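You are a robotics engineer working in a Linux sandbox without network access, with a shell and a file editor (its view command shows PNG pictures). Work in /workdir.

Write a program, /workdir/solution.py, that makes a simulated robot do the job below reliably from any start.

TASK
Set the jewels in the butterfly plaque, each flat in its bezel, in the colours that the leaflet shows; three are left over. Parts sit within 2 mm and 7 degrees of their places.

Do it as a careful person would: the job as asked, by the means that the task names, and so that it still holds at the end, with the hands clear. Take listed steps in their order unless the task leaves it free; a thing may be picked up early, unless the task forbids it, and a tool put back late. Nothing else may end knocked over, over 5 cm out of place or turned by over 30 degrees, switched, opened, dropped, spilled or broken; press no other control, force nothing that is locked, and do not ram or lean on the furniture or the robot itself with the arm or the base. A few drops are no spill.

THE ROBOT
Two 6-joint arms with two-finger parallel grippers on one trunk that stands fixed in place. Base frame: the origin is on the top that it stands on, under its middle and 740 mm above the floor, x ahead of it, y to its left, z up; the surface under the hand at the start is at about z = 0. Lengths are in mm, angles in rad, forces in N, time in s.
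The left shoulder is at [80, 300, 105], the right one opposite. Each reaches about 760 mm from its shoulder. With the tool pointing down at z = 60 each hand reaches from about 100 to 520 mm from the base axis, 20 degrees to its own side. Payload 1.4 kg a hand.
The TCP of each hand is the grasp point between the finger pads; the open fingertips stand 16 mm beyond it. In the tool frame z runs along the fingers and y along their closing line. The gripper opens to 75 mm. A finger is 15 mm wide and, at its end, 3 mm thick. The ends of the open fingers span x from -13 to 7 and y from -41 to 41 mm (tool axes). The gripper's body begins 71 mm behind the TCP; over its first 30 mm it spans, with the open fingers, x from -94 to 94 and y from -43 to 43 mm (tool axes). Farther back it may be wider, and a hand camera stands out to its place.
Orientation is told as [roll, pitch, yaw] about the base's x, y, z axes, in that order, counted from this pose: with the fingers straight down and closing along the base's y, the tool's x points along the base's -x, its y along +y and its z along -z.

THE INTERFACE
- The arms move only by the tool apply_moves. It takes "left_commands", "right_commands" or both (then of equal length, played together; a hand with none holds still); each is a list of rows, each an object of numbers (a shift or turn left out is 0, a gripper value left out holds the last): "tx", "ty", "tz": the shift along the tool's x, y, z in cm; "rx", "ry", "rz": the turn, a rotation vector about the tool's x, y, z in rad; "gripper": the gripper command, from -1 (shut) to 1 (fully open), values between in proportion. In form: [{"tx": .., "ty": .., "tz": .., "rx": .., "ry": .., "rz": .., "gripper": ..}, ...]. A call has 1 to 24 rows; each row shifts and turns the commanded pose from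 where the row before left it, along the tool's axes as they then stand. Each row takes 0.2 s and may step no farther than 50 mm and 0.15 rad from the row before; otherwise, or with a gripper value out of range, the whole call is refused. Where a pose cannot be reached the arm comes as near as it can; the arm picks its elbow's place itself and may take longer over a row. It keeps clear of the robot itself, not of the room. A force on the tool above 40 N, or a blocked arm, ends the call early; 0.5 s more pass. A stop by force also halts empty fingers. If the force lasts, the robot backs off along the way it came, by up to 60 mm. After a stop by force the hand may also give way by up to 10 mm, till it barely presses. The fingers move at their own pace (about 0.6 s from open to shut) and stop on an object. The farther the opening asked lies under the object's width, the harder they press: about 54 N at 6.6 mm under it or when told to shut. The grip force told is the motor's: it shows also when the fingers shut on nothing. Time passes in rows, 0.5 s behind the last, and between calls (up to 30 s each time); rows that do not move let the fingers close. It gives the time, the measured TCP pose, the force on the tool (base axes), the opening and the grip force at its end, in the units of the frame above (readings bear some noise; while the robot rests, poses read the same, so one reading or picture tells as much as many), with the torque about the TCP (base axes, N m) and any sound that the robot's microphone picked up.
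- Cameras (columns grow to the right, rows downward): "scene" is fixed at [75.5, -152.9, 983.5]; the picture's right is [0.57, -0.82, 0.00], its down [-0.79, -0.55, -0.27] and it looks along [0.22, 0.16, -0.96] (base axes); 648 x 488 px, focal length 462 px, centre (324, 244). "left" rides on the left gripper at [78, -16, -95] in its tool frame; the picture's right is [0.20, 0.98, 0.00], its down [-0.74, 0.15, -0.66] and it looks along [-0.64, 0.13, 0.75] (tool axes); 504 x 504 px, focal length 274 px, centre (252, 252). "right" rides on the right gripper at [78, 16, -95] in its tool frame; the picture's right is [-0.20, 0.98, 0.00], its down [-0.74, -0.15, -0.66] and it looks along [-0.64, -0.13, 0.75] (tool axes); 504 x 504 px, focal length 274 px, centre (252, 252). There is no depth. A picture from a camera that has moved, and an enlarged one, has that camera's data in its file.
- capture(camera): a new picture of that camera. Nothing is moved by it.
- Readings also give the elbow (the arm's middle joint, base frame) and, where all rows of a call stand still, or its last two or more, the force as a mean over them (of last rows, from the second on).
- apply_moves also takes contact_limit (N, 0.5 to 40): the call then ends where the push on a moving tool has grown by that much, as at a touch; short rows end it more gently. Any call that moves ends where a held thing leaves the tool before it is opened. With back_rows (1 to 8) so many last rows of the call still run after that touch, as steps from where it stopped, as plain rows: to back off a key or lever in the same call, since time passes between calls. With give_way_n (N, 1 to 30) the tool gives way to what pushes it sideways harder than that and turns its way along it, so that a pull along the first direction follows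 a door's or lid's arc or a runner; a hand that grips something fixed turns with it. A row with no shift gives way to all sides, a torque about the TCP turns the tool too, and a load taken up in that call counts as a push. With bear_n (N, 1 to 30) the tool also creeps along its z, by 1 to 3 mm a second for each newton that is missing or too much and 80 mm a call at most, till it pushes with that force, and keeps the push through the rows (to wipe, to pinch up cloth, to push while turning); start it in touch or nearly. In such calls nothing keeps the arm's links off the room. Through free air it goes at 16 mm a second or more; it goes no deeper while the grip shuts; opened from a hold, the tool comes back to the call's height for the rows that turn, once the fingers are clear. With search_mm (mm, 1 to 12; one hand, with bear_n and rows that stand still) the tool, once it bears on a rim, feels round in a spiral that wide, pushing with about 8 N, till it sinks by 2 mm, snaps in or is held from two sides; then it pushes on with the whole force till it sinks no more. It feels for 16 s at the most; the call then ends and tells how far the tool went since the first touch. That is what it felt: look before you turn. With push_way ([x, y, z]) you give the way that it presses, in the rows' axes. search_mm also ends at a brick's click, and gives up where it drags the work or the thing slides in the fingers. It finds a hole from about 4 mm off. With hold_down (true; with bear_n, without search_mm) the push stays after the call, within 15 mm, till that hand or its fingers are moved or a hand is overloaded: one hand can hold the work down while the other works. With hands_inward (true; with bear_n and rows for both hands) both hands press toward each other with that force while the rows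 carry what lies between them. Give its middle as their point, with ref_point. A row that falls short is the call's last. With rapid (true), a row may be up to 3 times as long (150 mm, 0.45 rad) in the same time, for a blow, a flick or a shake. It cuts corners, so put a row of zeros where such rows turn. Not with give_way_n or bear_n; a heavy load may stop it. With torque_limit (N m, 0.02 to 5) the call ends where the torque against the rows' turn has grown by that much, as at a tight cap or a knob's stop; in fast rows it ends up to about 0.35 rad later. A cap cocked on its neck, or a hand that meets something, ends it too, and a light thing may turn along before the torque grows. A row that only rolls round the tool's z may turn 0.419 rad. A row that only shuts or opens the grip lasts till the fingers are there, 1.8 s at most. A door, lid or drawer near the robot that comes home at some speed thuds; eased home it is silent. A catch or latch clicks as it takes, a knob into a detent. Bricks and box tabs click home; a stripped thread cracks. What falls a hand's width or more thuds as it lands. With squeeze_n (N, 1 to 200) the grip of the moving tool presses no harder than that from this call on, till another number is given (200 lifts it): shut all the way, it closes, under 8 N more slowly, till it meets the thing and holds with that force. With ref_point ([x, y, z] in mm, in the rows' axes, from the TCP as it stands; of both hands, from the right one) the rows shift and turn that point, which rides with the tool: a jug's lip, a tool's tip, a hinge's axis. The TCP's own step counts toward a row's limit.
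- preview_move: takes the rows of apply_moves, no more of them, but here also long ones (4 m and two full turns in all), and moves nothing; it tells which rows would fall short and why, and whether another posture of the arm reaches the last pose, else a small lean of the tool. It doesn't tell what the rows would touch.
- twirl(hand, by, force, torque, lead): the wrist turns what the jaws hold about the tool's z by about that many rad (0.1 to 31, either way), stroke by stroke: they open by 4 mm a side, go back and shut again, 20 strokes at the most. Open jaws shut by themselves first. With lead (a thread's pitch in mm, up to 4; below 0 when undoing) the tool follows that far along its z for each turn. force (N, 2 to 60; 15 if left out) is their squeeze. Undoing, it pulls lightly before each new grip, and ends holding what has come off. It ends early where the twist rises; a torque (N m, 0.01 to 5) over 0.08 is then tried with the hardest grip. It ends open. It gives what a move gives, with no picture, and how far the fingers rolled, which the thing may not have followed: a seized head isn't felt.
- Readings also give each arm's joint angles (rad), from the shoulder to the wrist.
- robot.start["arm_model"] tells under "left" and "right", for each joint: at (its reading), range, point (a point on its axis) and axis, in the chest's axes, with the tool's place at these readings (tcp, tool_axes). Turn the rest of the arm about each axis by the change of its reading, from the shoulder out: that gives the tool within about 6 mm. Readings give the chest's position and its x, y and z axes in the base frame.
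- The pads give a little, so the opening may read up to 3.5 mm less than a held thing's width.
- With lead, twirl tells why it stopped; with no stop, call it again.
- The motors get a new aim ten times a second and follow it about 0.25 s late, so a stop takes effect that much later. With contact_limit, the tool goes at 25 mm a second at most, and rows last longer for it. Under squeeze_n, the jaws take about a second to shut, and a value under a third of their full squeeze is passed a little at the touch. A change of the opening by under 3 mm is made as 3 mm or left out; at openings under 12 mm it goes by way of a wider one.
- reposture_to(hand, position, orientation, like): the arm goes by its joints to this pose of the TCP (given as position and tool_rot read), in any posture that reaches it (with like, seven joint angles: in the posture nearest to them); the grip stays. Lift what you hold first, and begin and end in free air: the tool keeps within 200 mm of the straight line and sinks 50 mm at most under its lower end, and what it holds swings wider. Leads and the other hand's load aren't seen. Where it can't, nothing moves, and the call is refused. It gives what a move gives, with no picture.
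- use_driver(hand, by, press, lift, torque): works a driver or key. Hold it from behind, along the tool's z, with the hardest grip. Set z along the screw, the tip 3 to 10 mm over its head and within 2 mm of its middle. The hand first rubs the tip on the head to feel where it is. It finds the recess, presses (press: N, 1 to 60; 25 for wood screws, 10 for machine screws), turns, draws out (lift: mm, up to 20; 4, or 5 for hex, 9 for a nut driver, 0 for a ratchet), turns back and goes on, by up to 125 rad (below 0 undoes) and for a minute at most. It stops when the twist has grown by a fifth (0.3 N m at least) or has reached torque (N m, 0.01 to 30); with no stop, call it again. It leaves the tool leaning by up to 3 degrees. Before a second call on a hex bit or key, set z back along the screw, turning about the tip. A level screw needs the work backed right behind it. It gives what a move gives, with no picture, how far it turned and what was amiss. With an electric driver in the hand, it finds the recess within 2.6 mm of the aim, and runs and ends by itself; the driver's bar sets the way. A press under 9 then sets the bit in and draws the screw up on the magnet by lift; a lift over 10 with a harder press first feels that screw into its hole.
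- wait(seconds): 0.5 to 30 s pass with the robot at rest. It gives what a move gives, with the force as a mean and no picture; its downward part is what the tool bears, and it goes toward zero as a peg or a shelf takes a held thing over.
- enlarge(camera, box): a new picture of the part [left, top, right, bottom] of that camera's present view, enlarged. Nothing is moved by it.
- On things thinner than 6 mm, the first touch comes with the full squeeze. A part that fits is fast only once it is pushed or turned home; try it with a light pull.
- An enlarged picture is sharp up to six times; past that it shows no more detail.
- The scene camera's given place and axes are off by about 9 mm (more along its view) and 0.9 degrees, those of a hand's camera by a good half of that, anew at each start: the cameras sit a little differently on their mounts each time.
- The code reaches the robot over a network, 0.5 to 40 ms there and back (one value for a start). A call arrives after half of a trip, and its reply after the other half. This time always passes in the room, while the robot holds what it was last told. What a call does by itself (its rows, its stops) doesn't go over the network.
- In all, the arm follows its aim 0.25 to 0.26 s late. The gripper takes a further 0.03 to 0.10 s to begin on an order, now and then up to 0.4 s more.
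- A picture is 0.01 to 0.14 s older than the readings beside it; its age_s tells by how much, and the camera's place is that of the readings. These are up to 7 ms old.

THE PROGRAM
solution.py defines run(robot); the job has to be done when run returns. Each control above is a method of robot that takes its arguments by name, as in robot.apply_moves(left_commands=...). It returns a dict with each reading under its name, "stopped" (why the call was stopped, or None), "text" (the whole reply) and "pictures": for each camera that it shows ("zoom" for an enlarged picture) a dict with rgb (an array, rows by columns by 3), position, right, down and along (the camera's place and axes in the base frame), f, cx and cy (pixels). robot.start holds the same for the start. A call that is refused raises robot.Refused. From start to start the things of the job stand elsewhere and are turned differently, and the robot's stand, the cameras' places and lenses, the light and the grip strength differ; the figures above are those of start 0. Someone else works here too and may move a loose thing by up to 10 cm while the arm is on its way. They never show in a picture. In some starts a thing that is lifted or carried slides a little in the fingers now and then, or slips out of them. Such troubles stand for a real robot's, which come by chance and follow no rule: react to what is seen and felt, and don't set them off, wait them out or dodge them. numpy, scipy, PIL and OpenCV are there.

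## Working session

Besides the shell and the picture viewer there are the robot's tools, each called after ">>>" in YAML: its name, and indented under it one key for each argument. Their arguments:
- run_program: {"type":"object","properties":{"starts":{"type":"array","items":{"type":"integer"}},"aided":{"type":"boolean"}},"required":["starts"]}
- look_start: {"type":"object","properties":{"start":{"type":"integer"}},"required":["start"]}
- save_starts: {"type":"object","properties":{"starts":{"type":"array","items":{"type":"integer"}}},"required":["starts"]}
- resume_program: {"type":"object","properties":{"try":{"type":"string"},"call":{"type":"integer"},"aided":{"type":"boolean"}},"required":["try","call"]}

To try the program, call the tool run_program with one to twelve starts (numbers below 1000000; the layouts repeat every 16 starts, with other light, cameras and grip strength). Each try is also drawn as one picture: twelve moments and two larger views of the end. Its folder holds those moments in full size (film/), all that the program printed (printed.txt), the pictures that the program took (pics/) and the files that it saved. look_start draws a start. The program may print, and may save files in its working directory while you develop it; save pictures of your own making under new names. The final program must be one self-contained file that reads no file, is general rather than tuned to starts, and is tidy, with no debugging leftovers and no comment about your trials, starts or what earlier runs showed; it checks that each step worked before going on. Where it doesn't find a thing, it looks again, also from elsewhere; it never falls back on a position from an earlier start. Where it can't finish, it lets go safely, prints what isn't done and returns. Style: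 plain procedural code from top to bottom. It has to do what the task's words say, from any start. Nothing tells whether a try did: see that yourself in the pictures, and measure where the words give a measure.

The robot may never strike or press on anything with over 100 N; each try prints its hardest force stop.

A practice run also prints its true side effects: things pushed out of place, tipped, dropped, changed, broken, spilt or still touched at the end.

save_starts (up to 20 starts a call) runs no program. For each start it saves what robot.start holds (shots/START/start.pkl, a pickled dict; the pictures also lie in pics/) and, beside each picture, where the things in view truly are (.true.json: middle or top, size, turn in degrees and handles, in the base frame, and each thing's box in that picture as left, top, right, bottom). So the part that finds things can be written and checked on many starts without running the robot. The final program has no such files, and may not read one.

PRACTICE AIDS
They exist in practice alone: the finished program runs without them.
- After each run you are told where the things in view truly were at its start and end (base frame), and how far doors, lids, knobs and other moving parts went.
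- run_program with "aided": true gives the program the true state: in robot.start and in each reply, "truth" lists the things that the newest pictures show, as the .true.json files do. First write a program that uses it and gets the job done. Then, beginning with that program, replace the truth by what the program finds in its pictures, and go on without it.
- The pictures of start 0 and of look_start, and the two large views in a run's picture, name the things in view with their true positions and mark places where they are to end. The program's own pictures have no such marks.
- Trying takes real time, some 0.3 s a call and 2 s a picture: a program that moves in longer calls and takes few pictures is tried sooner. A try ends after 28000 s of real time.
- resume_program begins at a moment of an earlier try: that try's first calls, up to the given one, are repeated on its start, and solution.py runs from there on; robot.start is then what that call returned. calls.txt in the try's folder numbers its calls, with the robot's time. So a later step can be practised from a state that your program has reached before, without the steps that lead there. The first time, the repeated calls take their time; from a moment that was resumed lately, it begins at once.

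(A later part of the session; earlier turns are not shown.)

```bash
cd /workdir && cat src/10_models.py src/20_pictures.py
```

```text
"""Set the jewels in the butterfly plaque, in the colours and the order of the leaflet.

Lengths are in mm and angles in rad. Poses are 4 x 4 matrices. The world frame is the base
frame, levelled on the plaque.
"""
from itertools import combinations
from types import SimpleNamespace

import cv2
import numpy as np
from scipy import ndimage
from scipy.spatial import ConvexHull, cKDTree
from scipy.spatial.transform import Rotation


# ---------------------------------------------------------------- geometry

def rot_x(a):
    return np.array([[1, 0, 0], [0, np.cos(a), -np.sin(a)], [0, np.sin(a), np.cos(a)]])


def rot_y(a):
    return np.array([[np.cos(a), 0, np.sin(a)], [0, 1, 0], [-np.sin(a), 0, np.cos(a)]])


def rot_z(a):
    return np.array([[np.cos(a), -np.sin(a), 0], [np.sin(a), np.cos(a), 0], [0, 0, 1]])


def pose(position=(0, 0, 0), axes=np.eye(3)):
    T = np.eye(4)
    T[:3, :3], T[:3, 3] = axes, position
    return T


def flat_pose(x, y, z, yaw):
    return pose((x, y, z), rot_z(yaw))


def inverse(T):
    return pose(-T[:3, :3].T @ T[:3, 3], T[:3, :3].T)


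def from_vector(v):
    """Pose from a shift and a rotation vector."""
    return pose(v[:3], cv2.Rodrigues(np.array(v[3:6], float))[0])


def to_vector(T):
    return np.r_[T[:3, 3], Rotation.from_matrix(T[:3, :3]).as_rotvec()]


def carry(T, points):
    return np.asarray(points, float) @ T[:3, :3].T + T[:3, 3]


def raised(T, height):
    return pose((0, 0, height)) @ T


def yaw_of(T):
    return np.arctan2(T[1, 0] - T[0, 1], T[0, 0] + T[1, 1])


def tilt_of(T):
    return np.arccos(np.clip(T[2, 2], -1, 1))


def levelled(T, z):
    return flat_pose(T[0, 3], T[1, 3], z, yaw_of(T))


def apart(A, B):
    """Distance of two poses as seen from above."""
    return np.linalg.norm(A[:2, 3] - B[:2, 3])


def wrapped(angle, period=2 * np.pi):
    return (angle + period / 2) % period - period / 2


def unit(v):
    return v / (np.linalg.norm(v, axis=-1, keepdims=True) + 1e-12)


def at_height(outline, z):
    return np.c_[outline, np.full(len(outline), float(z))]


def ring(T, radius, height=10.0):
    return carry(T, at_height(ellipse(8, radius, radius), height))


def points_along(lines, step):
    """Evenly spaced points of polylines, and their direction at each."""
    pairs = []
    for line in lines:
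        run_up = np.r_[0, np.cumsum(np.linalg.norm(np.diff(line, axis=0), axis=1))]
        s = np.arange(step / 2, run_up[-1], step)
        pairs.append([np.stack([np.interp(s + d, run_up, c) for c in line.T], -1) for d in (-0.05, 0.05)])
    before, after = (np.vstack(part) for part in zip(*pairs))
    return (before + after) / 2, unit(after - before)


def closed(corners):
    return np.vstack([corners, corners[:1]])


def ellipse(corners, a, b):
    t = np.arange(corners) * 2 * np.pi / corners
    return np.c_[a * np.cos(t), b * np.sin(t)]


def mirrored(half):
    """Closes the upper half of an outline with its mirror image."""
    half = np.array(half, float)
    return np.vstack([half, (half * [1, -1])[half[:, 1] > 0][::-1]])


def widened(outline, by):
    normal = unit((np.roll(outline, -1, 0) - outline)[:, ::-1] * [1, -1])
    before = np.roll(normal, 1, 0)
    return outline + by * (normal + before) / (1 + (normal * before).sum(1))[:, None]


# ---------------------------------------------------------------- the kit

JEWEL_RINGS = [(0, 0.93), (0.8, 1), (5.8, 1), (11.8, 1), (14.5, 0.82), (16.1, 0.5)]  # height and scale
FOOT_HEIGHT = 5.8  # up to here a jewel is grey
JEWEL_MIDDLE = pose((0, 0, 8))


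def make_solid(outline, rings, crown_x):
    """The corners of a faceted body, points on its edges with the faces' normals there, and patches of its faces."""
    n, top = len(outline), len(rings) - 1
    corners = np.vstack([at_height((outline - [crown_x, 0]) * s + [crown_x, 0], z) for z, s in rings])
    faces = [list(range(n))[::-1], list(range(top * n, top * n + n))]
    faces += [[k * n + i, k * n + (i + 1) % n, k * n + n + (i + 1) % n, k * n + n + i]
              for k in range(top) for i in range(n)]
    a, b, c = (corners[[face[k] for face in faces]] for k in range(3))
    normals, edges, patches = unit(np.cross(b - a, c - b)), {}, []
    for index, face in enumerate(faces):
        middle = corners[face].mean(0)
        for a, b in zip(face, face[1:] + face[:1]):
            edges.setdefault((min(a, b), max(a, b)), []).append(index)
            patches.append([(corners[a] + corners[b] + middle) / 3, np.cross(corners[a] - middle, corners[b] - middle) / 2])
    points, ways, beside = [], [], []
    for (a, b), pair in edges.items():
        count = max(1, round(np.linalg.norm(corners[b] - corners[a]) / 2))
        points += [corners[a] + (corners[b] - corners[a]) * (k + 0.5) / count for k in range(count)]
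        ways += [unit(corners[b] - corners[a])] * count
        beside += [pair] * count
    patch_points, patch_areas = np.moveaxis(np.array(patches), 1, 0)
    return SimpleNamespace(corners=corners, edge_points=np.array(points), edge_ways=np.array(ways),
                           edge_normals=normals[np.array(beside)], patch_points=patch_points, patch_areas=patch_areas)


def make_shape(name, outline, folds, grips, grip_x=0.0, crown_x=0.0):
    """A kind of jewel: whole, and its coloured top. grips lists (yaw of the hand, width) across parallel sides."""
    return SimpleNamespace(
        name=name, outline=outline, folds=folds, grip_x=grip_x, grips=[(np.radians(yaw), width) for yaw, width in grips],
        whole=make_solid(outline, JEWEL_RINGS, crown_x), top=make_solid(outline, JEWEL_RINGS[2:], crown_x))


SHAPES = {shape.name: shape for shape in [
    make_shape("round", ellipse(16, 10.5, 10.5), 16, [(11.25, 20.6)]),
    make_shape("hexagon", ellipse(6, 12.5, 12.5), 6, [(0, 21.6)]),
    make_shape("oval", ellipse(14, 16, 11), 2, [(0, 21.4)]),
    make_shape("square", mirrored([(9.5, 7.5), (7.5, 9.5), (-7.5, 9.5), (-9.5, 7.5)]), 4, [(0, 19)]),
    make_shape("oblong", mirrored([(13.5, 5), (9.5, 9), (-9.5, 9), (-13.5, 5)]), 2, [(0, 18), (90, 27)]),
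    make_shape("marquise", mirrored([(20.1, 0), (12.55, 6.05), (4.55, 8.5), (-4.55, 8.5), (-12.55, 6.05), (-20.1, 0)]),
               2, [(0, 17)]),
    make_shape("teardrop", mirrored([(25.6, 0), (14.7, 8.5), (2.3, 13.5), (-5.1, 13.5), (-11.4, 9.8), (-15, 3.55)]),
               1, [(0, 27), (180, 27)], grip_x=-1.0, crown_x=3.5)]}

TRAY_FLOOR = 4.0
PLAQUE_TOP, PLAQUE_HALF, BEZEL_HEIGHT = 20.0, np.array([135.0, 100.0]), 4.0

# The plaque's frame lies on its face, with y toward the head. Its bezels, in the order of the leaflet:
BEZELS = [("marquise", 0, -42, 90), ("oblong", 0, 8, 90), ("round", 0, 46, 90),
          ("hexagon", -100, 20, 165), ("hexagon", 100, 20, 15), ("round", -92, 66, 0), ("round", 92, 66, 0),
          ("teardrop", -53, 32, -32), ("teardrop", 53, 32, 212),
          ("square", -81, -62, 220), ("square", 81, -62, -40), ("oval", -44, -32, 220), ("oval", 44, -32, -40)]
SEATS = [flat_pose(x, y, 0, np.radians(yaw)) for _, x, y, yaw in BEZELS]

# The lines printed on its right half; the left half mirrors them.
UPPER_WING = [(13.2, 23.0), (28.6, 54.9), (29.9, 57.0), (31.6, 58.8), (34.1, 60.5), (80.3, 89.3), (84.5, 91.0),
              (88.1, 91.4), (90.1, 91.2), (109.3, 87.6), (112.0, 86.5), (114.1, 85.1), (116.1, 83.0), (118.0, 80.1),
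              (119.2, 76.8), (125.5, 25.3), (125.4, 21.8), (124.9, 19.4), (124.0, 17.1), (114.2, 2.3), (111.5, -0.7),
              (107.9, -2.9), (105.0, -3.6), (103.0, -3.8), (24.7, -2.1), (22.7, -1.7), (19.0, 0.0), (16.7, 1.8),
              (14.4, 4.5)]
LOWER_WING = [(17.1, -12.0), (19.7, -9.7), (21.4, -8.7), (24.2, -7.6), (27.3, -7.2), (65.7, -9.6), (68.6, -10.4),
              (72.1, -12.3), (100.0, -40.8), (101.3, -42.4), (102.5, -44.6), (103.3, -47.0), (103.8, -49.9),
              (102.6, -70.8), (101.4, -75.6), (99.4, -79.0), (96.5, -81.5), (94.3, -82.7), (91.1, -83.8),
              (70.0, -87.3), (65.5, -86.6), (61.1, -84.1), (27.3, -58.4), (25.5, -56.9), (23.8, -54.4),
              (23.0, -52.7), (14.1, -24.6), (13.6, -21.1), (13.9, -18.2), (15.4, -14.4), (17.1, -12.0)]
FEELER = [(3.5, 61.8), (4.6, 66.1), (6.6, 70.1), (8.8, 73.5), (11.7, 76.9), (15.7, 80.7), (19.5, 83.9), (24.4, 87.5)]
BORDER = [(0, 94.2), (123.8, 94.2), (125.9, 93.8), (127.7, 92.6), (128.9, 90.8), (129.25, 88.8), (129.25, -88.9),
          (128.9, -90.9), (127.7, -92.7), (125.9, -93.9), (123.8, -94.3), (0, -94.3)]
PLAQUE_CORNERS = at_height(PLAQUE_HALF * [(1, 1), (-1, 1), (-1, -1), (1, -1)], 0)


def rims(outside, height):
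    return [closed(carry(seat, at_height(widened(SHAPES[bezel[0]].outline, outside), height))) for bezel, seat in zip(BEZELS, SEATS)]


PRINTED = [at_height(np.array(line) * [side, 1], 0) for line in (UPPER_WING, LOWER_WING, FEELER, BORDER) for side in (1, -1)]
LINE_POINTS, LINE_WAYS = points_along(PRINTED, 2.0)
RIM_POINTS = points_along(rims(2.0, 2.0), 5.0)[0]
PLAQUE_EDGES = points_along(PRINTED + rims(0.6, 0) + rims(2, BEZEL_HEIGHT) + rims(3.6, 0)
                            + [closed(PLAQUE_CORNERS - [0, 0, depth]) for depth in (0, PLAQUE_TOP)], 1.0)

# ---------------------------------------------------------------- pictures

def project(picture, points):
    """Pixels of points that are given in the camera's frame."""
    depth = np.maximum(points[..., 2:], 1.0)
    return points[..., :2] / depth * picture["f"] + [picture["cx"] - 0.5, picture["cy"] - 0.5]


def ray_of(picture, pixels):
    flat = (np.asarray(pixels, float) - [picture["cx"] - 0.5, picture["cy"] - 0.5]) / picture["f"]
    return np.concatenate([flat, np.ones_like(flat[..., :1])], -1)


def on_level(picture, camera, pixels, z):
    """Where the rays through pixels meet the height z."""
    rays = ray_of(picture, pixels) @ camera[:3, :3].T
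    return camera[:3, 3] + rays * (z - camera[2, 3]) / np.minimum(rays[..., 2:], -1e-3)


def in_picture(picture, pixels, border=0):
    rows, columns = picture["rgb"].shape[:2]
    return ((pixels >= border) & (pixels <= [columns - 1 - border, rows - 1 - border])).all(-1)


def sample(image, pixels):
    if image.ndim == 3:
        return np.stack([sample(channel, pixels) for channel in np.moveaxis(image, 2, 0)], -1)
    return ndimage.map_coordinates(image, [pixels[..., 1], pixels[..., 0]], order=1, mode="nearest")


def blurred(image, sigma):
    return cv2.GaussianBlur(image.astype(np.float32), (0, 0), sigma)


def disc(size):
    return cv2.getStructuringElement(cv2.MORPH_ELLIPSE, (int(size) | 1, int(size) | 1))


def peaks(image, spacing, count):
    """The highest pixels of an image that lie apart, with their values."""
    rows, columns = np.indices(image.shape)
    for _ in range(count):
        row, column = np.unravel_index(image.argmax(), image.shape)
        yield np.array([column, row]), image[row, column]
        image = image * (np.hypot(rows - row, columns - column) > spacing)


def with_colours(picture, sample_picture):
    """Adds the colours as complex numbers: the angle is the hue, the size the saturation.

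    The colour cast is taken from a wide picture of the same camera, most of which is grey."""
    grey = blurred(sample_picture["rgb"], 2).reshape(-1, 3)[::7] + 2
    grey = grey[(grey.max(1) < 240) & (grey.mean(1) > 30)]
    rgb = blurred(picture["rgb"], 0.8) / np.median(grey / grey.mean(1, keepdims=True), 0)
    return dict(picture, colours=2 * rgb @ np.exp(2j * np.pi / 3 * np.arange(3)) / (rgb.sum(-1) + 15))


def take_picture(robot, camera, around=None, least=84):
    """The whole view of a camera, or the part of it that holds some of its pixels."""
    wide = robot.start["pictures"][camera]
    if around is None:
        return with_colours(robot.capture(camera=camera)["pictures"][camera], wide)
    size = np.array(wide["rgb"].shape[1::-1])
    low, high = np.min(around, 0), np.max(around, 0)
    half = size / 2 * np.clip(max(np.maximum(high - low, least) / size), 1 / 6, 1)
    middle = np.clip((low + high) / 2, half, size - half)
    box = [int(round(v)) for v in (*(middle - half), *(middle + half))]
    return with_colours(robot.enlarge(camera=camera, box=box)["pictures"]["zoom"], wide)


def picture_of(robot, camera, points, least=84):
    """An enlarged picture of points that are given in the camera's frame."""
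    return take_picture(robot, camera, project(robot.start["pictures"][camera], np.array(points)), least)


def behind_fingers(fingers, points):
    """Which points, given in the camera's frame, are hidden by the fingers."""
    hidden = np.zeros(len(points), bool)
    for part in fingers:
        planes = ConvexHull(part).equations
        slope, room = points @ planes[:, :3].T, 0.5 - planes[:, 3]
        reach = room / np.where(abs(slope) < 1e-9, 1e-9, slope)
        hidden |= np.where(slope < 0, reach, 0).max(1) < np.minimum(np.where(slope >= 0, reach, 1).min(1), 1)
    return hidden


def search_pose(score, spread, first=3000, rounds=(1, 0.45, 0.2, 0.1, 0.05)):
    """Random search, from coarse to fine, for the small motion with the best score(motions, coarseness)."""
    random, best = np.random.default_rng(0), np.zeros((1, 6))
    for coarseness in rounds:
        count = first if coarseness == rounds[0] else first // 3
        motions = best[random.integers(len(best), size=count)] + random.normal(size=(count, 6)) * spread * coarseness
        motions[:len(best)] = best
        best = motions[np.argsort(-score(motions, coarseness))[:25]]
    return from_vector(best[0])


def moved_points(motions, points):
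    turns = Rotation.from_rotvec(motions[:, 3:]).as_matrix()
    return np.einsum("nij,pj->npi", turns, points, optimize=True) + motions[:, None, :3]


def fit_pose(picture, X, points, pixels, normals, weights, tolerance, prior, spread):
    """Moves the pose X (in the camera's frame) till points of the thing fall on the lines found for them.

    Returns the pose and the remaining errors in pixels."""
    for _ in range(4):
        seen = carry(X, points)
        errors = ((project(picture, seen) - pixels) * normals).sum(1)
        slope = np.c_[normals, -(normals * seen[:, :2]).sum(1) / seen[:, 2]] * picture["f"] / seen[:, 2:] @ X[:3, :3]
        jacobian = np.c_[slope, np.cross(points, slope)]
        weighted = jacobian.T * weights / (1 + (errors / tolerance) ** 2) ** 2
        information = weighted @ jacobian + np.diag(spread ** -2.0)
        X = X @ from_vector(-np.linalg.solve(information, weighted @ errors + to_vector(inverse(prior) @ X) / spread ** 2))
    return X, errors
```

```bash
cd /workdir && cat src/30_plaque.py src/40_jewels.py
```

```text
# ---------------------------------------------------------------- seeing the plaque

def plaque_corners(margin=0):
    return PLAQUE_CORNERS + margin * np.sign(PLAQUE_CORNERS)


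def blue_level(picture):
    """Gold rims and printed lines are dark in the blue channel."""
    return np.log(blurred(picture["rgb"][..., 2], 0.6) + 8)


def guess_plaque(picture, camera):
    """Rough pose of the plaque, wherever it lies in a picture."""
    cell, half = 2.5, 70
    x, y = np.meshgrid(np.arange(-50, 650, cell), np.arange(-550, 700, cell))
    pixels = project(picture, carry(inverse(camera), np.stack([x, y, np.full_like(x, PLAQUE_TOP)], -1)))
    top, shown = sample(blurred(picture["rgb"], 0.5), pixels) + 10, in_picture(picture, pixels)
    top[~shown] = np.median(top[shown], 0)
    brightness = np.log(top.mean(-1))
    pinkness = np.clip(np.log(top[..., 0] * top[..., 2] / top[..., 1] ** 2), -0.3, 0.3) * (brightness > np.median(brightness))
    lines = np.minimum(cv2.morphologyEx(np.log(top[..., 2]), cv2.MORPH_BLACKHAT, disc(5)), 0.4)
    views = [blurred(view, 1.0) for view in (brightness, pinkness, lines)]
    best = (-np.inf, None)
    for yaw in np.radians(np.arange(0, 360, 4)):
        def cells(points):
            return (np.array(points)[:, :2] @ rot_z(yaw)[:2, :2].T / cell + half).round().astype(np.int32)
        drawn = np.zeros((3, 2 * half + 1, 2 * half + 1), np.float32)
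        cv2.fillPoly(drawn[0], [cells(plaque_corners())], 1)
        for side in (1, -1):
            cv2.fillPoly(drawn[1], [cells(np.array(UPPER_WING) * [side, 1])], 1)
            cv2.fillPoly(drawn[1], [cells(np.array(LOWER_WING) * [side, 1])], -1)
        drawn[2][tuple(cells(LINE_POINTS).T[::-1])] = 0.5
        drawn[2][tuple(cells(RIM_POINTS).T[::-1])] = 2
        match = sum(cv2.matchTemplate(view, blurred(part, 1.0), cv2.TM_CCOEFF_NORMED) for view, part in zip(views, drawn))
        row, column = np.unravel_index(match.argmax(), match.shape)
        if match.max() > best[0]:
            best = (match.max(), flat_pose(x[0, column + half], y[row + half, 0], PLAQUE_TOP, yaw))
    return best[1]


def catch_plaque(picture, X, spread):
    """Brings a pose of the plaque, which is off by about spread, near to what the picture shows."""
    pivot = pose(on_level(picture, inverse(X), np.array(picture["rgb"].shape[1::-1]) * [0.5, 0.35], 0).clip(-100, 100))
    scale = picture["f"] / np.linalg.norm((X @ pivot)[:3, 3])
    rgb = blurred(picture["rgb"], 1.0)
    marks = (cv2.morphologyEx(blue_level(picture), cv2.MORPH_BLACKHAT, disc(8 * scale + 2)) > 0.25) & (rgb[..., 0] > 1.15 * rgb[..., 2])
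    distance = cv2.distanceTransform((~marks).astype(np.uint8), cv2.DIST_L2, 3) / scale
    points = np.vstack([LINE_POINTS[::3], RIM_POINTS]) - pivot[:3, 3]

    def score(motions, coarseness):
        pixels = project(picture, carry(X @ pivot, moved_points(motions, points))).round().astype(int)
        inside = in_picture(picture, pixels)
        gap = distance[pixels[..., 1] * inside, pixels[..., 0] * inside] / (1.5 + 0.7 * spread[0] * coarseness)
        return (inside * np.maximum(0.55 - gap, -0.15)).sum(1)

    return X @ pivot @ search_pose(score, np.array(spread)) @ inverse(pivot)


def track_plaque(picture, X, fingers):
    """Fits the printed lines. Returns the plaque's pose in the camera's frame, or None if they do not fit."""
    level, prior = blue_level(picture), X
    for reach in (3.0, 2.0, 1.2, 0.8):
        seen = carry(X, LINE_POINTS)
        pixels = project(picture, seen)
        use = in_picture(picture, pixels, 4) & (seen[:, 2] > 30) & ~behind_fingers(fingers, seen)
        if use.sum() < 40:
            return None
        points, ways, pixels = LINE_POINTS[use], LINE_WAYS[use], pixels[use]
        normals = unit(project(picture, carry(X, points + ways)) - pixels)[:, ::-1] * [1, -1]
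        across = project(picture, carry(X, points + ways[:, [1, 0, 2]] * [1, -1, 0])) - pixels
        scale = abs((across * normals).sum(1))
        width = np.maximum(1.1 * scale, 2.0)[:, None]
        offsets = np.linspace(-1, 1, 49) * (reach + 0.6) * width
        left, inner_left, inner_right, right = (
            sample(level, pixels[:, None] + normals[:, None] * (offsets + k * width)[..., None]) for k in (-1, -0.2, 0.2, 1))
        line, beside = (inner_left + inner_right) / 2, np.minimum(left, right)
        peak = np.where(abs(offsets) <= reach * width, beside - line, -1).argmax(1)[:, None]
        line_peak, beside_peak, offset_peak = (np.take_along_axis(a, peak, 1) for a in (line, beside, offsets))
        ink = np.maximum((np.exp(line_peak) + np.exp(beside_peak)) / 2 - np.exp(line), 0) * (abs(offsets - offset_peak) < width)
        found = (beside_peak - line_peak)[:, 0] > 0.1
        pixels = pixels + normals * ((ink * offsets).sum(1) / (ink.sum(1) + 1e-9))[:, None]
        X, errors = fit_pose(picture, X, points, pixels, normals, found * 2.0, reach * np.median(width) / 2.5,
                             prior, np.r_[50, 50, 50, 0.1, 0.1, 0.3])
    matched = found & (abs(errors) < 0.3 * width[:, 0])
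    telling = scale ** 2 * (abs(points[:, :2]) < PLAQUE_HALF - 7).all(1)  # the border also fits the wrong way round
    return X if matched.sum() >= 100 and telling @ matched > 0.55 * telling.sum() else None


# ---------------------------------------------------------------- seeing jewels

def hue_gap(a, b):
    return abs(wrapped(a - b))


def likeness(picture, hue):
    """From 0 to 1: how much each pixel has the colour of a jewel."""
    turned = picture["colours"] * np.exp(-1j * hue)
    return np.clip((turned.real - 1.5 * abs(turned.imag) - 0.08) / 0.17, 0, 1)


def coloured_blobs(picture, least_width, saturation=0.2):
    """Compact patches of one strong colour, each with its hue, middle and convex outline in pixels."""
    colours = picture["colours"]
    mask = (abs(colours) > saturation) & (picture["rgb"].max(-1) > 14)
    for axis in (0, 1):
        mask &= abs(np.angle(colours * np.roll(colours, 1, axis).conj())) < 0.3
    mask = cv2.morphologyEx(mask.astype(np.uint8), cv2.MORPH_OPEN, disc(max(least_width, 3)))
    labels, blobs = ndimage.label(mask)[0], []
    for label, box in enumerate(ndimage.find_objects(labels), 1):
        inside = labels[box] == label
        pixels = (np.argwhere(inside) + [box[0].start, box[1].start])[:, ::-1].astype(np.float32)
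        outline = cv2.convexHull(pixels)[:, 0]
        if len(pixels) > 0.6 * cv2.contourArea(outline) > 0:
            blobs.append(SimpleNamespace(hue=np.angle(colours[box][inside].mean()), middle=pixels.mean(0), outline=outline))
    return blobs


def jewel_spots(picture, camera):
    """Blobs on the table that are about as large as a jewel."""
    middle = on_level(picture, camera, np.array(picture["rgb"].shape[1::-1]) * [0.5, 0.4], TRAY_FLOOR)
    spots = []
    for blob in coloured_blobs(picture, 4.5 * picture["f"] / np.linalg.norm(middle - camera[:3, 3])):
        blob.place = on_level(picture, camera, blob.middle, TRAY_FLOOR + 11)
        area = cv2.contourArea(on_level(picture, camera, blob.outline, TRAY_FLOOR + 11)[:, :2].astype(np.float32))
        if 70 < area < 1800 and 60 < blob.place[0] < 600 and abs(blob.place[1]) < 660:
            spots.append(blob)
    return spots


def match_outline(picture, camera, blob, shape, floor):
    """The level pose of a shape that explains a blob best. Returns the misfit in mm, the shape and the pose."""
    ways = ellipse(32, 1, 1)
    basis = np.c_[ways, np.ones(len(ways))]
    place = on_level(picture, camera, blob.middle, floor + 10)
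    scale = picture["f"] / carry(inverse(camera), place)[2]
    yaws = np.arange(0, 2 * np.pi / shape.folds, 0.06)
    corners = np.array([carry(flat_pose(*place[:2], floor, yaw), shape.top.corners) for yaw in yaws])
    gaps = (blob.outline @ ways.T).max(0) - (project(picture, carry(inverse(camera), corners)) @ ways.T).max(1)
    shifts = np.linalg.lstsq(basis, gaps.T, rcond=None)[0].T
    misfits = np.hypot((gaps - shifts @ basis.T).std(1), 0.3 * (shifts[:, 2] + 0.7)) / scale
    k = misfits.argmin()
    x, y, _ = on_level(picture, camera, blob.middle + shifts[k, :2], floor + 10)
    return misfits[k], shape, flat_pose(x, y, floor, yaws[k])


def jewel_edges(picture, solid, X, fingers):
    """Points on the visible edges, their pixels, the outward normals there, and which lie on the outline."""
    facing = (solid.edge_normals * unit(inverse(X)[:3, 3] - solid.edge_points)[:, None]).sum(-1)
    seen = carry(X, solid.edge_points)
    pixels = project(picture, seen)
    use = (facing.max(1) > 0.1) & (abs(facing).min(1) > 0.06) & in_picture(picture, pixels, 3) & ~behind_fingers(fingers, seen)
    points, pixels = solid.edge_points[use], pixels[use]
    normals = unit(project(picture, carry(X, points + solid.edge_ways[use])) - pixels)[:, ::-1] * [1, -1]
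    outward = ((pixels - project(picture, carry(X, [0, 0, 10]))) * normals).sum(1)
    return points, pixels, normals * np.where(outward < 0, -1, 1)[:, None], facing[use].min(1) < 0


def find_edges(picture):
    """Sharp edges as complex numbers of size 1, whose angle is twice that of their normal."""
    level = np.sqrt(blurred(picture["rgb"], 1.1) + 4)
    across, down = (cv2.Sobel(level, cv2.CV_32F, *order) * 100 for order in ((1, 0), (0, 1)))
    noise = np.median(np.hypot(across, down).max(-1))
    edges = cv2.Canny(across.astype(np.int16), down.astype(np.int16), 2.5 * noise + 15, 4.5 * noise + 30, L2gradient=True) > 0
    return edges * np.exp(1j * np.angle(((across + 1j * down) ** 2).sum(-1)))


def edge_distances(picture):
    """For each of twelve directions, how many pixels away the next edge of about that direction is."""
    edges = find_edges(picture)
    return np.array([cv2.distanceTransform(((edges * np.exp(-1j * k * np.pi / 6)).real < 0.8).astype(np.uint8), cv2.DIST_L2, 3)
                     for k in range(12)])


def catch_jewel(picture, solid, hue, X, spread, fingers):
    """Brings a pose of a jewel, which is off by about spread, near to the edges and the colour in the picture."""
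    pivot, scale = pose((0, 0, 10)), picture["f"] / X[2, 3]
    points, _, normals, outline = jewel_edges(picture, solid, X, fingers)
    if outline.sum() < 5:
        return X
    ways = np.round(np.arctan2(normals[:, 1], normals[:, 0]) * 12 / np.pi).astype(int) % 12
    distances, like = edge_distances(picture) / scale, likeness(picture, hue)
    last = np.array(like.shape[::-1]) - 1

    def score(motions, coarseness):
        pixels = project(picture, carry(X @ pivot, moved_points(motions, points - pivot[:3, 3])))
        on, beyond = (np.clip(p.round().astype(int), 0, last) for p in (pixels, pixels[:, outline] + normals[outline] * 1.5 * scale))
        edges = np.maximum(1 - distances[ways, on[..., 1], on[..., 0]] / (0.35 + 1.6 * coarseness), 0).mean(1)
        colour = like[on[..., 1], on[..., 0]].mean(1) - like[beyond[..., 1], beyond[..., 0]].mean(1)
        return edges + (0.15 + 0.5 * coarseness) * colour - 0.004 * ((motions / spread) ** 2).sum(1)

    return X @ pivot @ search_pose(score, spread, 2400, (1, 0.5, 0.25, 0.12, 0.06)) @ inverse(pivot)


def track_jewel(picture, solid, hue, X, spread, fingers):
    """Fits a jewel's facets from a pose X in the camera's frame. Returns the pose and how well it fits, from 0 to 1."""
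    prior, scale, rgb = X, picture["f"] / X[2, 3], blurred(picture["rgb"], 0.8)
    for reach in (0.8, 0.6, 0.4, 0.3):
        points, pixels, normals, _ = jewel_edges(picture, solid, X, fingers)
        if len(points) < 25:
            return 0.0, prior
        offsets = np.arange(-reach * scale - 2, reach * scale + 2.01, 0.5)
        profile = sum(sample(rgb, pixels[:, None] + normals[:, None] * offsets[:, None] + k * scale * normals[:, None, ::-1] * [1, -1])
                      for k in (-0.35, 0, 0.35)) / 3
        change = np.linalg.norm(profile[:, 3:] - profile[:, :-3], axis=-1)
        peak = change[:, 1:-1].argmax(1)[:, None]
        before, top, after = (np.take_along_axis(change, peak + k, 1)[:, 0] for k in range(3))
        shift = offsets[peak[:, 0]] + 1.25 + 0.25 * (after - before) / np.maximum(2 * top - before - after, 1e-6)
        strength = np.clip(top / (3 + 0.08 * profile.max(-1).mean(1)) - 0.5, 0, 1) * (top >= np.maximum(before, after))
        X, errors = fit_pose(picture, X, points, pixels + normals * (shift * (strength > 0))[:, None], normals,
                             strength * (6 / scale) ** 2, max(reach * scale / 2, 0.7), prior, spread)
    coloured = points[:, 2] > FOOT_HEIGHT - 0.1
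    colour = (sample(likeness(picture, hue), pixels[coloured]).sum() + 0.1 * (~coloured).sum()) / (0.25 * coloured.sum() + 0.1)
    return np.mean(strength * np.exp(-(errors / (0.3 + 0.07 * scale)) ** 2)) * min(colour, 1), X


def find_jewel(picture, solid, hue, X, spread, fingers):
    """The best fit of a jewel that lies within about spread of X, in the camera's frame."""
    tries = [track_jewel(picture, solid, hue, X, spread, fingers)]
    for factor in (1, 0.5, 1.5, 1):
        start = tries[-1][1] if len(tries) > 3 else X
        tries.append(track_jewel(picture, solid, hue, catch_jewel(picture, solid, hue, start, spread * factor, fingers), spread, fingers))
        tries.sort(key=lambda fit: fit[0])
        if tries[-1][0] > 0.45:
            break
    return tries[-1]


def tumble_score(picture, solid, hue, X):
    """Rates motions of a jewel about its middle, which lies at X in the camera's frame, by edges and by colour."""
    scale, eye = picture["f"] / X[2, 3], unit(inverse(X)[:3, 3])
    distances, like = edge_distances(picture) / scale, likeness(picture, hue)
    rows, columns = np.indices(like.shape)
    middle = project(picture, X[:3, 3])
    coloured_area = like[np.hypot(columns - middle[0], rows - middle[1]) < 16 * scale].sum() / scale ** 2
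    e, p = (np.random.default_rng(0).permutation(len(points))[:130] for points in (solid.edge_points, solid.patch_points))
    share = len(solid.patch_points) / len(p)
    sharp = (np.prod(solid.edge_normals[e], 1).sum(1) < 0.8) | (abs(solid.edge_points[e, 2] - FOOT_HEIGHT) < 0.1)
    coloured = solid.patch_points[p, 2] > FOOT_HEIGHT

    def pixels_of(motions, points):
        return project(picture, carry(X, moved_points(motions, points - JEWEL_MIDDLE[:3, 3])))

    def at(image, pixels):
        return image[tuple(np.moveaxis(np.clip(pixels.round().astype(int), 0, np.array(like.shape[::-1]) - 1), -1, 0)[::-1])]

    def score(motions, coarseness):
        toward = Rotation.from_rotvec(-motions[:, 3:]).apply(eye)
        facing = np.einsum("nk,psk->snp", toward, solid.edge_normals[e], optimize=True)
        weights = (facing.max(0) > 0.1) * np.where(sharp | (facing.min(0) < 0), 1, 0.3)
        pixels = pixels_of(motions, solid.edge_points[e])
        along = pixels_of(motions, solid.edge_points[e] + solid.edge_ways[e]) - pixels
        ways = np.round(np.arctan2(along[..., 0], -along[..., 1]) * 12 / np.pi).astype(int) % 12
        on = np.clip(pixels.round().astype(int), 0, np.array(like.shape[::-1]) - 1)
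        edges = (weights * np.maximum(1 - distances[ways, on[..., 1], on[..., 0]] / (0.4 + 2.5 * coarseness), 0)).sum(1) / weights.sum(1)
        areas = np.maximum(toward @ solid.patch_areas[p].T, 0) * share
        shown = areas * at(like, pixels_of(motions, solid.patch_points[p]))
        colour = (shown @ np.where(coloured, 2, -1)) / (areas @ coloured + coloured_area + 40)
        return edges + (0.3 + 0.4 * coarseness) * colour

    return score


def find_tumbled(picture, solid, hue, X, fingers):
    """The best fit of a jewel that lies any way up, with its middle near X in the camera's frame."""
    random, eye, score = np.random.default_rng(0), unit(inverse(X)[:3, 3]), tumble_score(picture, solid, hue, X)
    shifts = random.normal(size=(16000, 3)) * 5
    motions = np.c_[shifts - eye * shifts[:, 2:] / eye[2], Rotation.random(len(shifts), random_state=0).as_rotvec()]
    motions = motions[np.argsort(-np.concatenate([score(part, 1) for part in np.array_split(motions, 8)]))]
    for keep, coarseness in ((400, 0.8), (200, 0.6), (100, 0.45), (60, 0.3), (30, 0.2), (16, 0.1)):
        changes = random.normal(size=(keep, 3600 // keep, 6)) * np.r_[3.5, 3.5, 0, 0.3, 0.3, 0.3] * coarseness
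        changes[:, 0] = 0
        tries = motions[:keep, None] + changes
        scores = score(tries.reshape(-1, 6), coarseness).reshape(keep, -1)
        motions = tries[np.arange(keep), scores.argmax(1)][np.argsort(-scores.max(1))]
    fits = [track_jewel(picture, solid, hue, X @ from_vector(motion) @ inverse(JEWEL_MIDDLE), np.r_[3, 3, 3, 0.2, 0.2, 0.2], fingers)
            for motion in motions]
    ratings = score(np.array([to_vector(inverse(X) @ fit[1] @ JEWEL_MIDDLE) for fit in fits]), 0.1)
    return max((((rating + fit) / 2, found) for rating, (fit, found) in zip(ratings, fits)), key=lambda fit: fit[0])


def odd_pixels(picture, scale, plaque, bodies, count):
    """Pixels where edges of many directions lie together, other than those of the plaque and of known convex bodies.

    The plaque's pose and the bodies' corners are given in the camera's frame."""
    edges, known = find_edges(picture), np.zeros(picture["rgb"].shape[:2], np.uint8)
    for body in bodies:
        if body[:, 2].max() > 30:
            cv2.fillConvexPoly(known, cv2.convexHull(project(picture, body).clip(-1e4, 1e4).astype(np.int32)), 1)
    edges[cv2.dilate(known, disc(9 * scale)) > 0] = 0
    pixels, beyond = (project(picture, carry(plaque, PLAQUE_EDGES[0] + k * PLAQUE_EDGES[1])) for k in (0, 1))
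    normals = -(unit(beyond - pixels) @ [1, 1j]) ** 2
    rows, columns = np.nonzero(edges)
    gaps = cKDTree(np.c_[pixels / 3.5 / scale, normals.real, normals.imag]).query(
        np.c_[np.c_[columns, rows] / 3.5 / scale, edges[rows, columns].real, edges[rows, columns].imag])[0]
    edges[rows[gaps < 1], columns[gaps < 1]] = 0
    size, real, imaginary = (blurred(part, 11 * scale) for part in (abs(edges), edges.real, edges.imag))
    oddness = (size - np.hypot(real, imaginary)) * scale
    pixels = np.argwhere(edges)[:, ::-1]
    for pixel, height in peaks(oddness - 2 * blurred(oddness, 25 * scale), 28 * scale, count):
        near = pixels[np.linalg.norm(pixels - pixel, axis=1) < 27 * scale]
        if height > 0.01 and len(near):
            yield near.mean(0)
```

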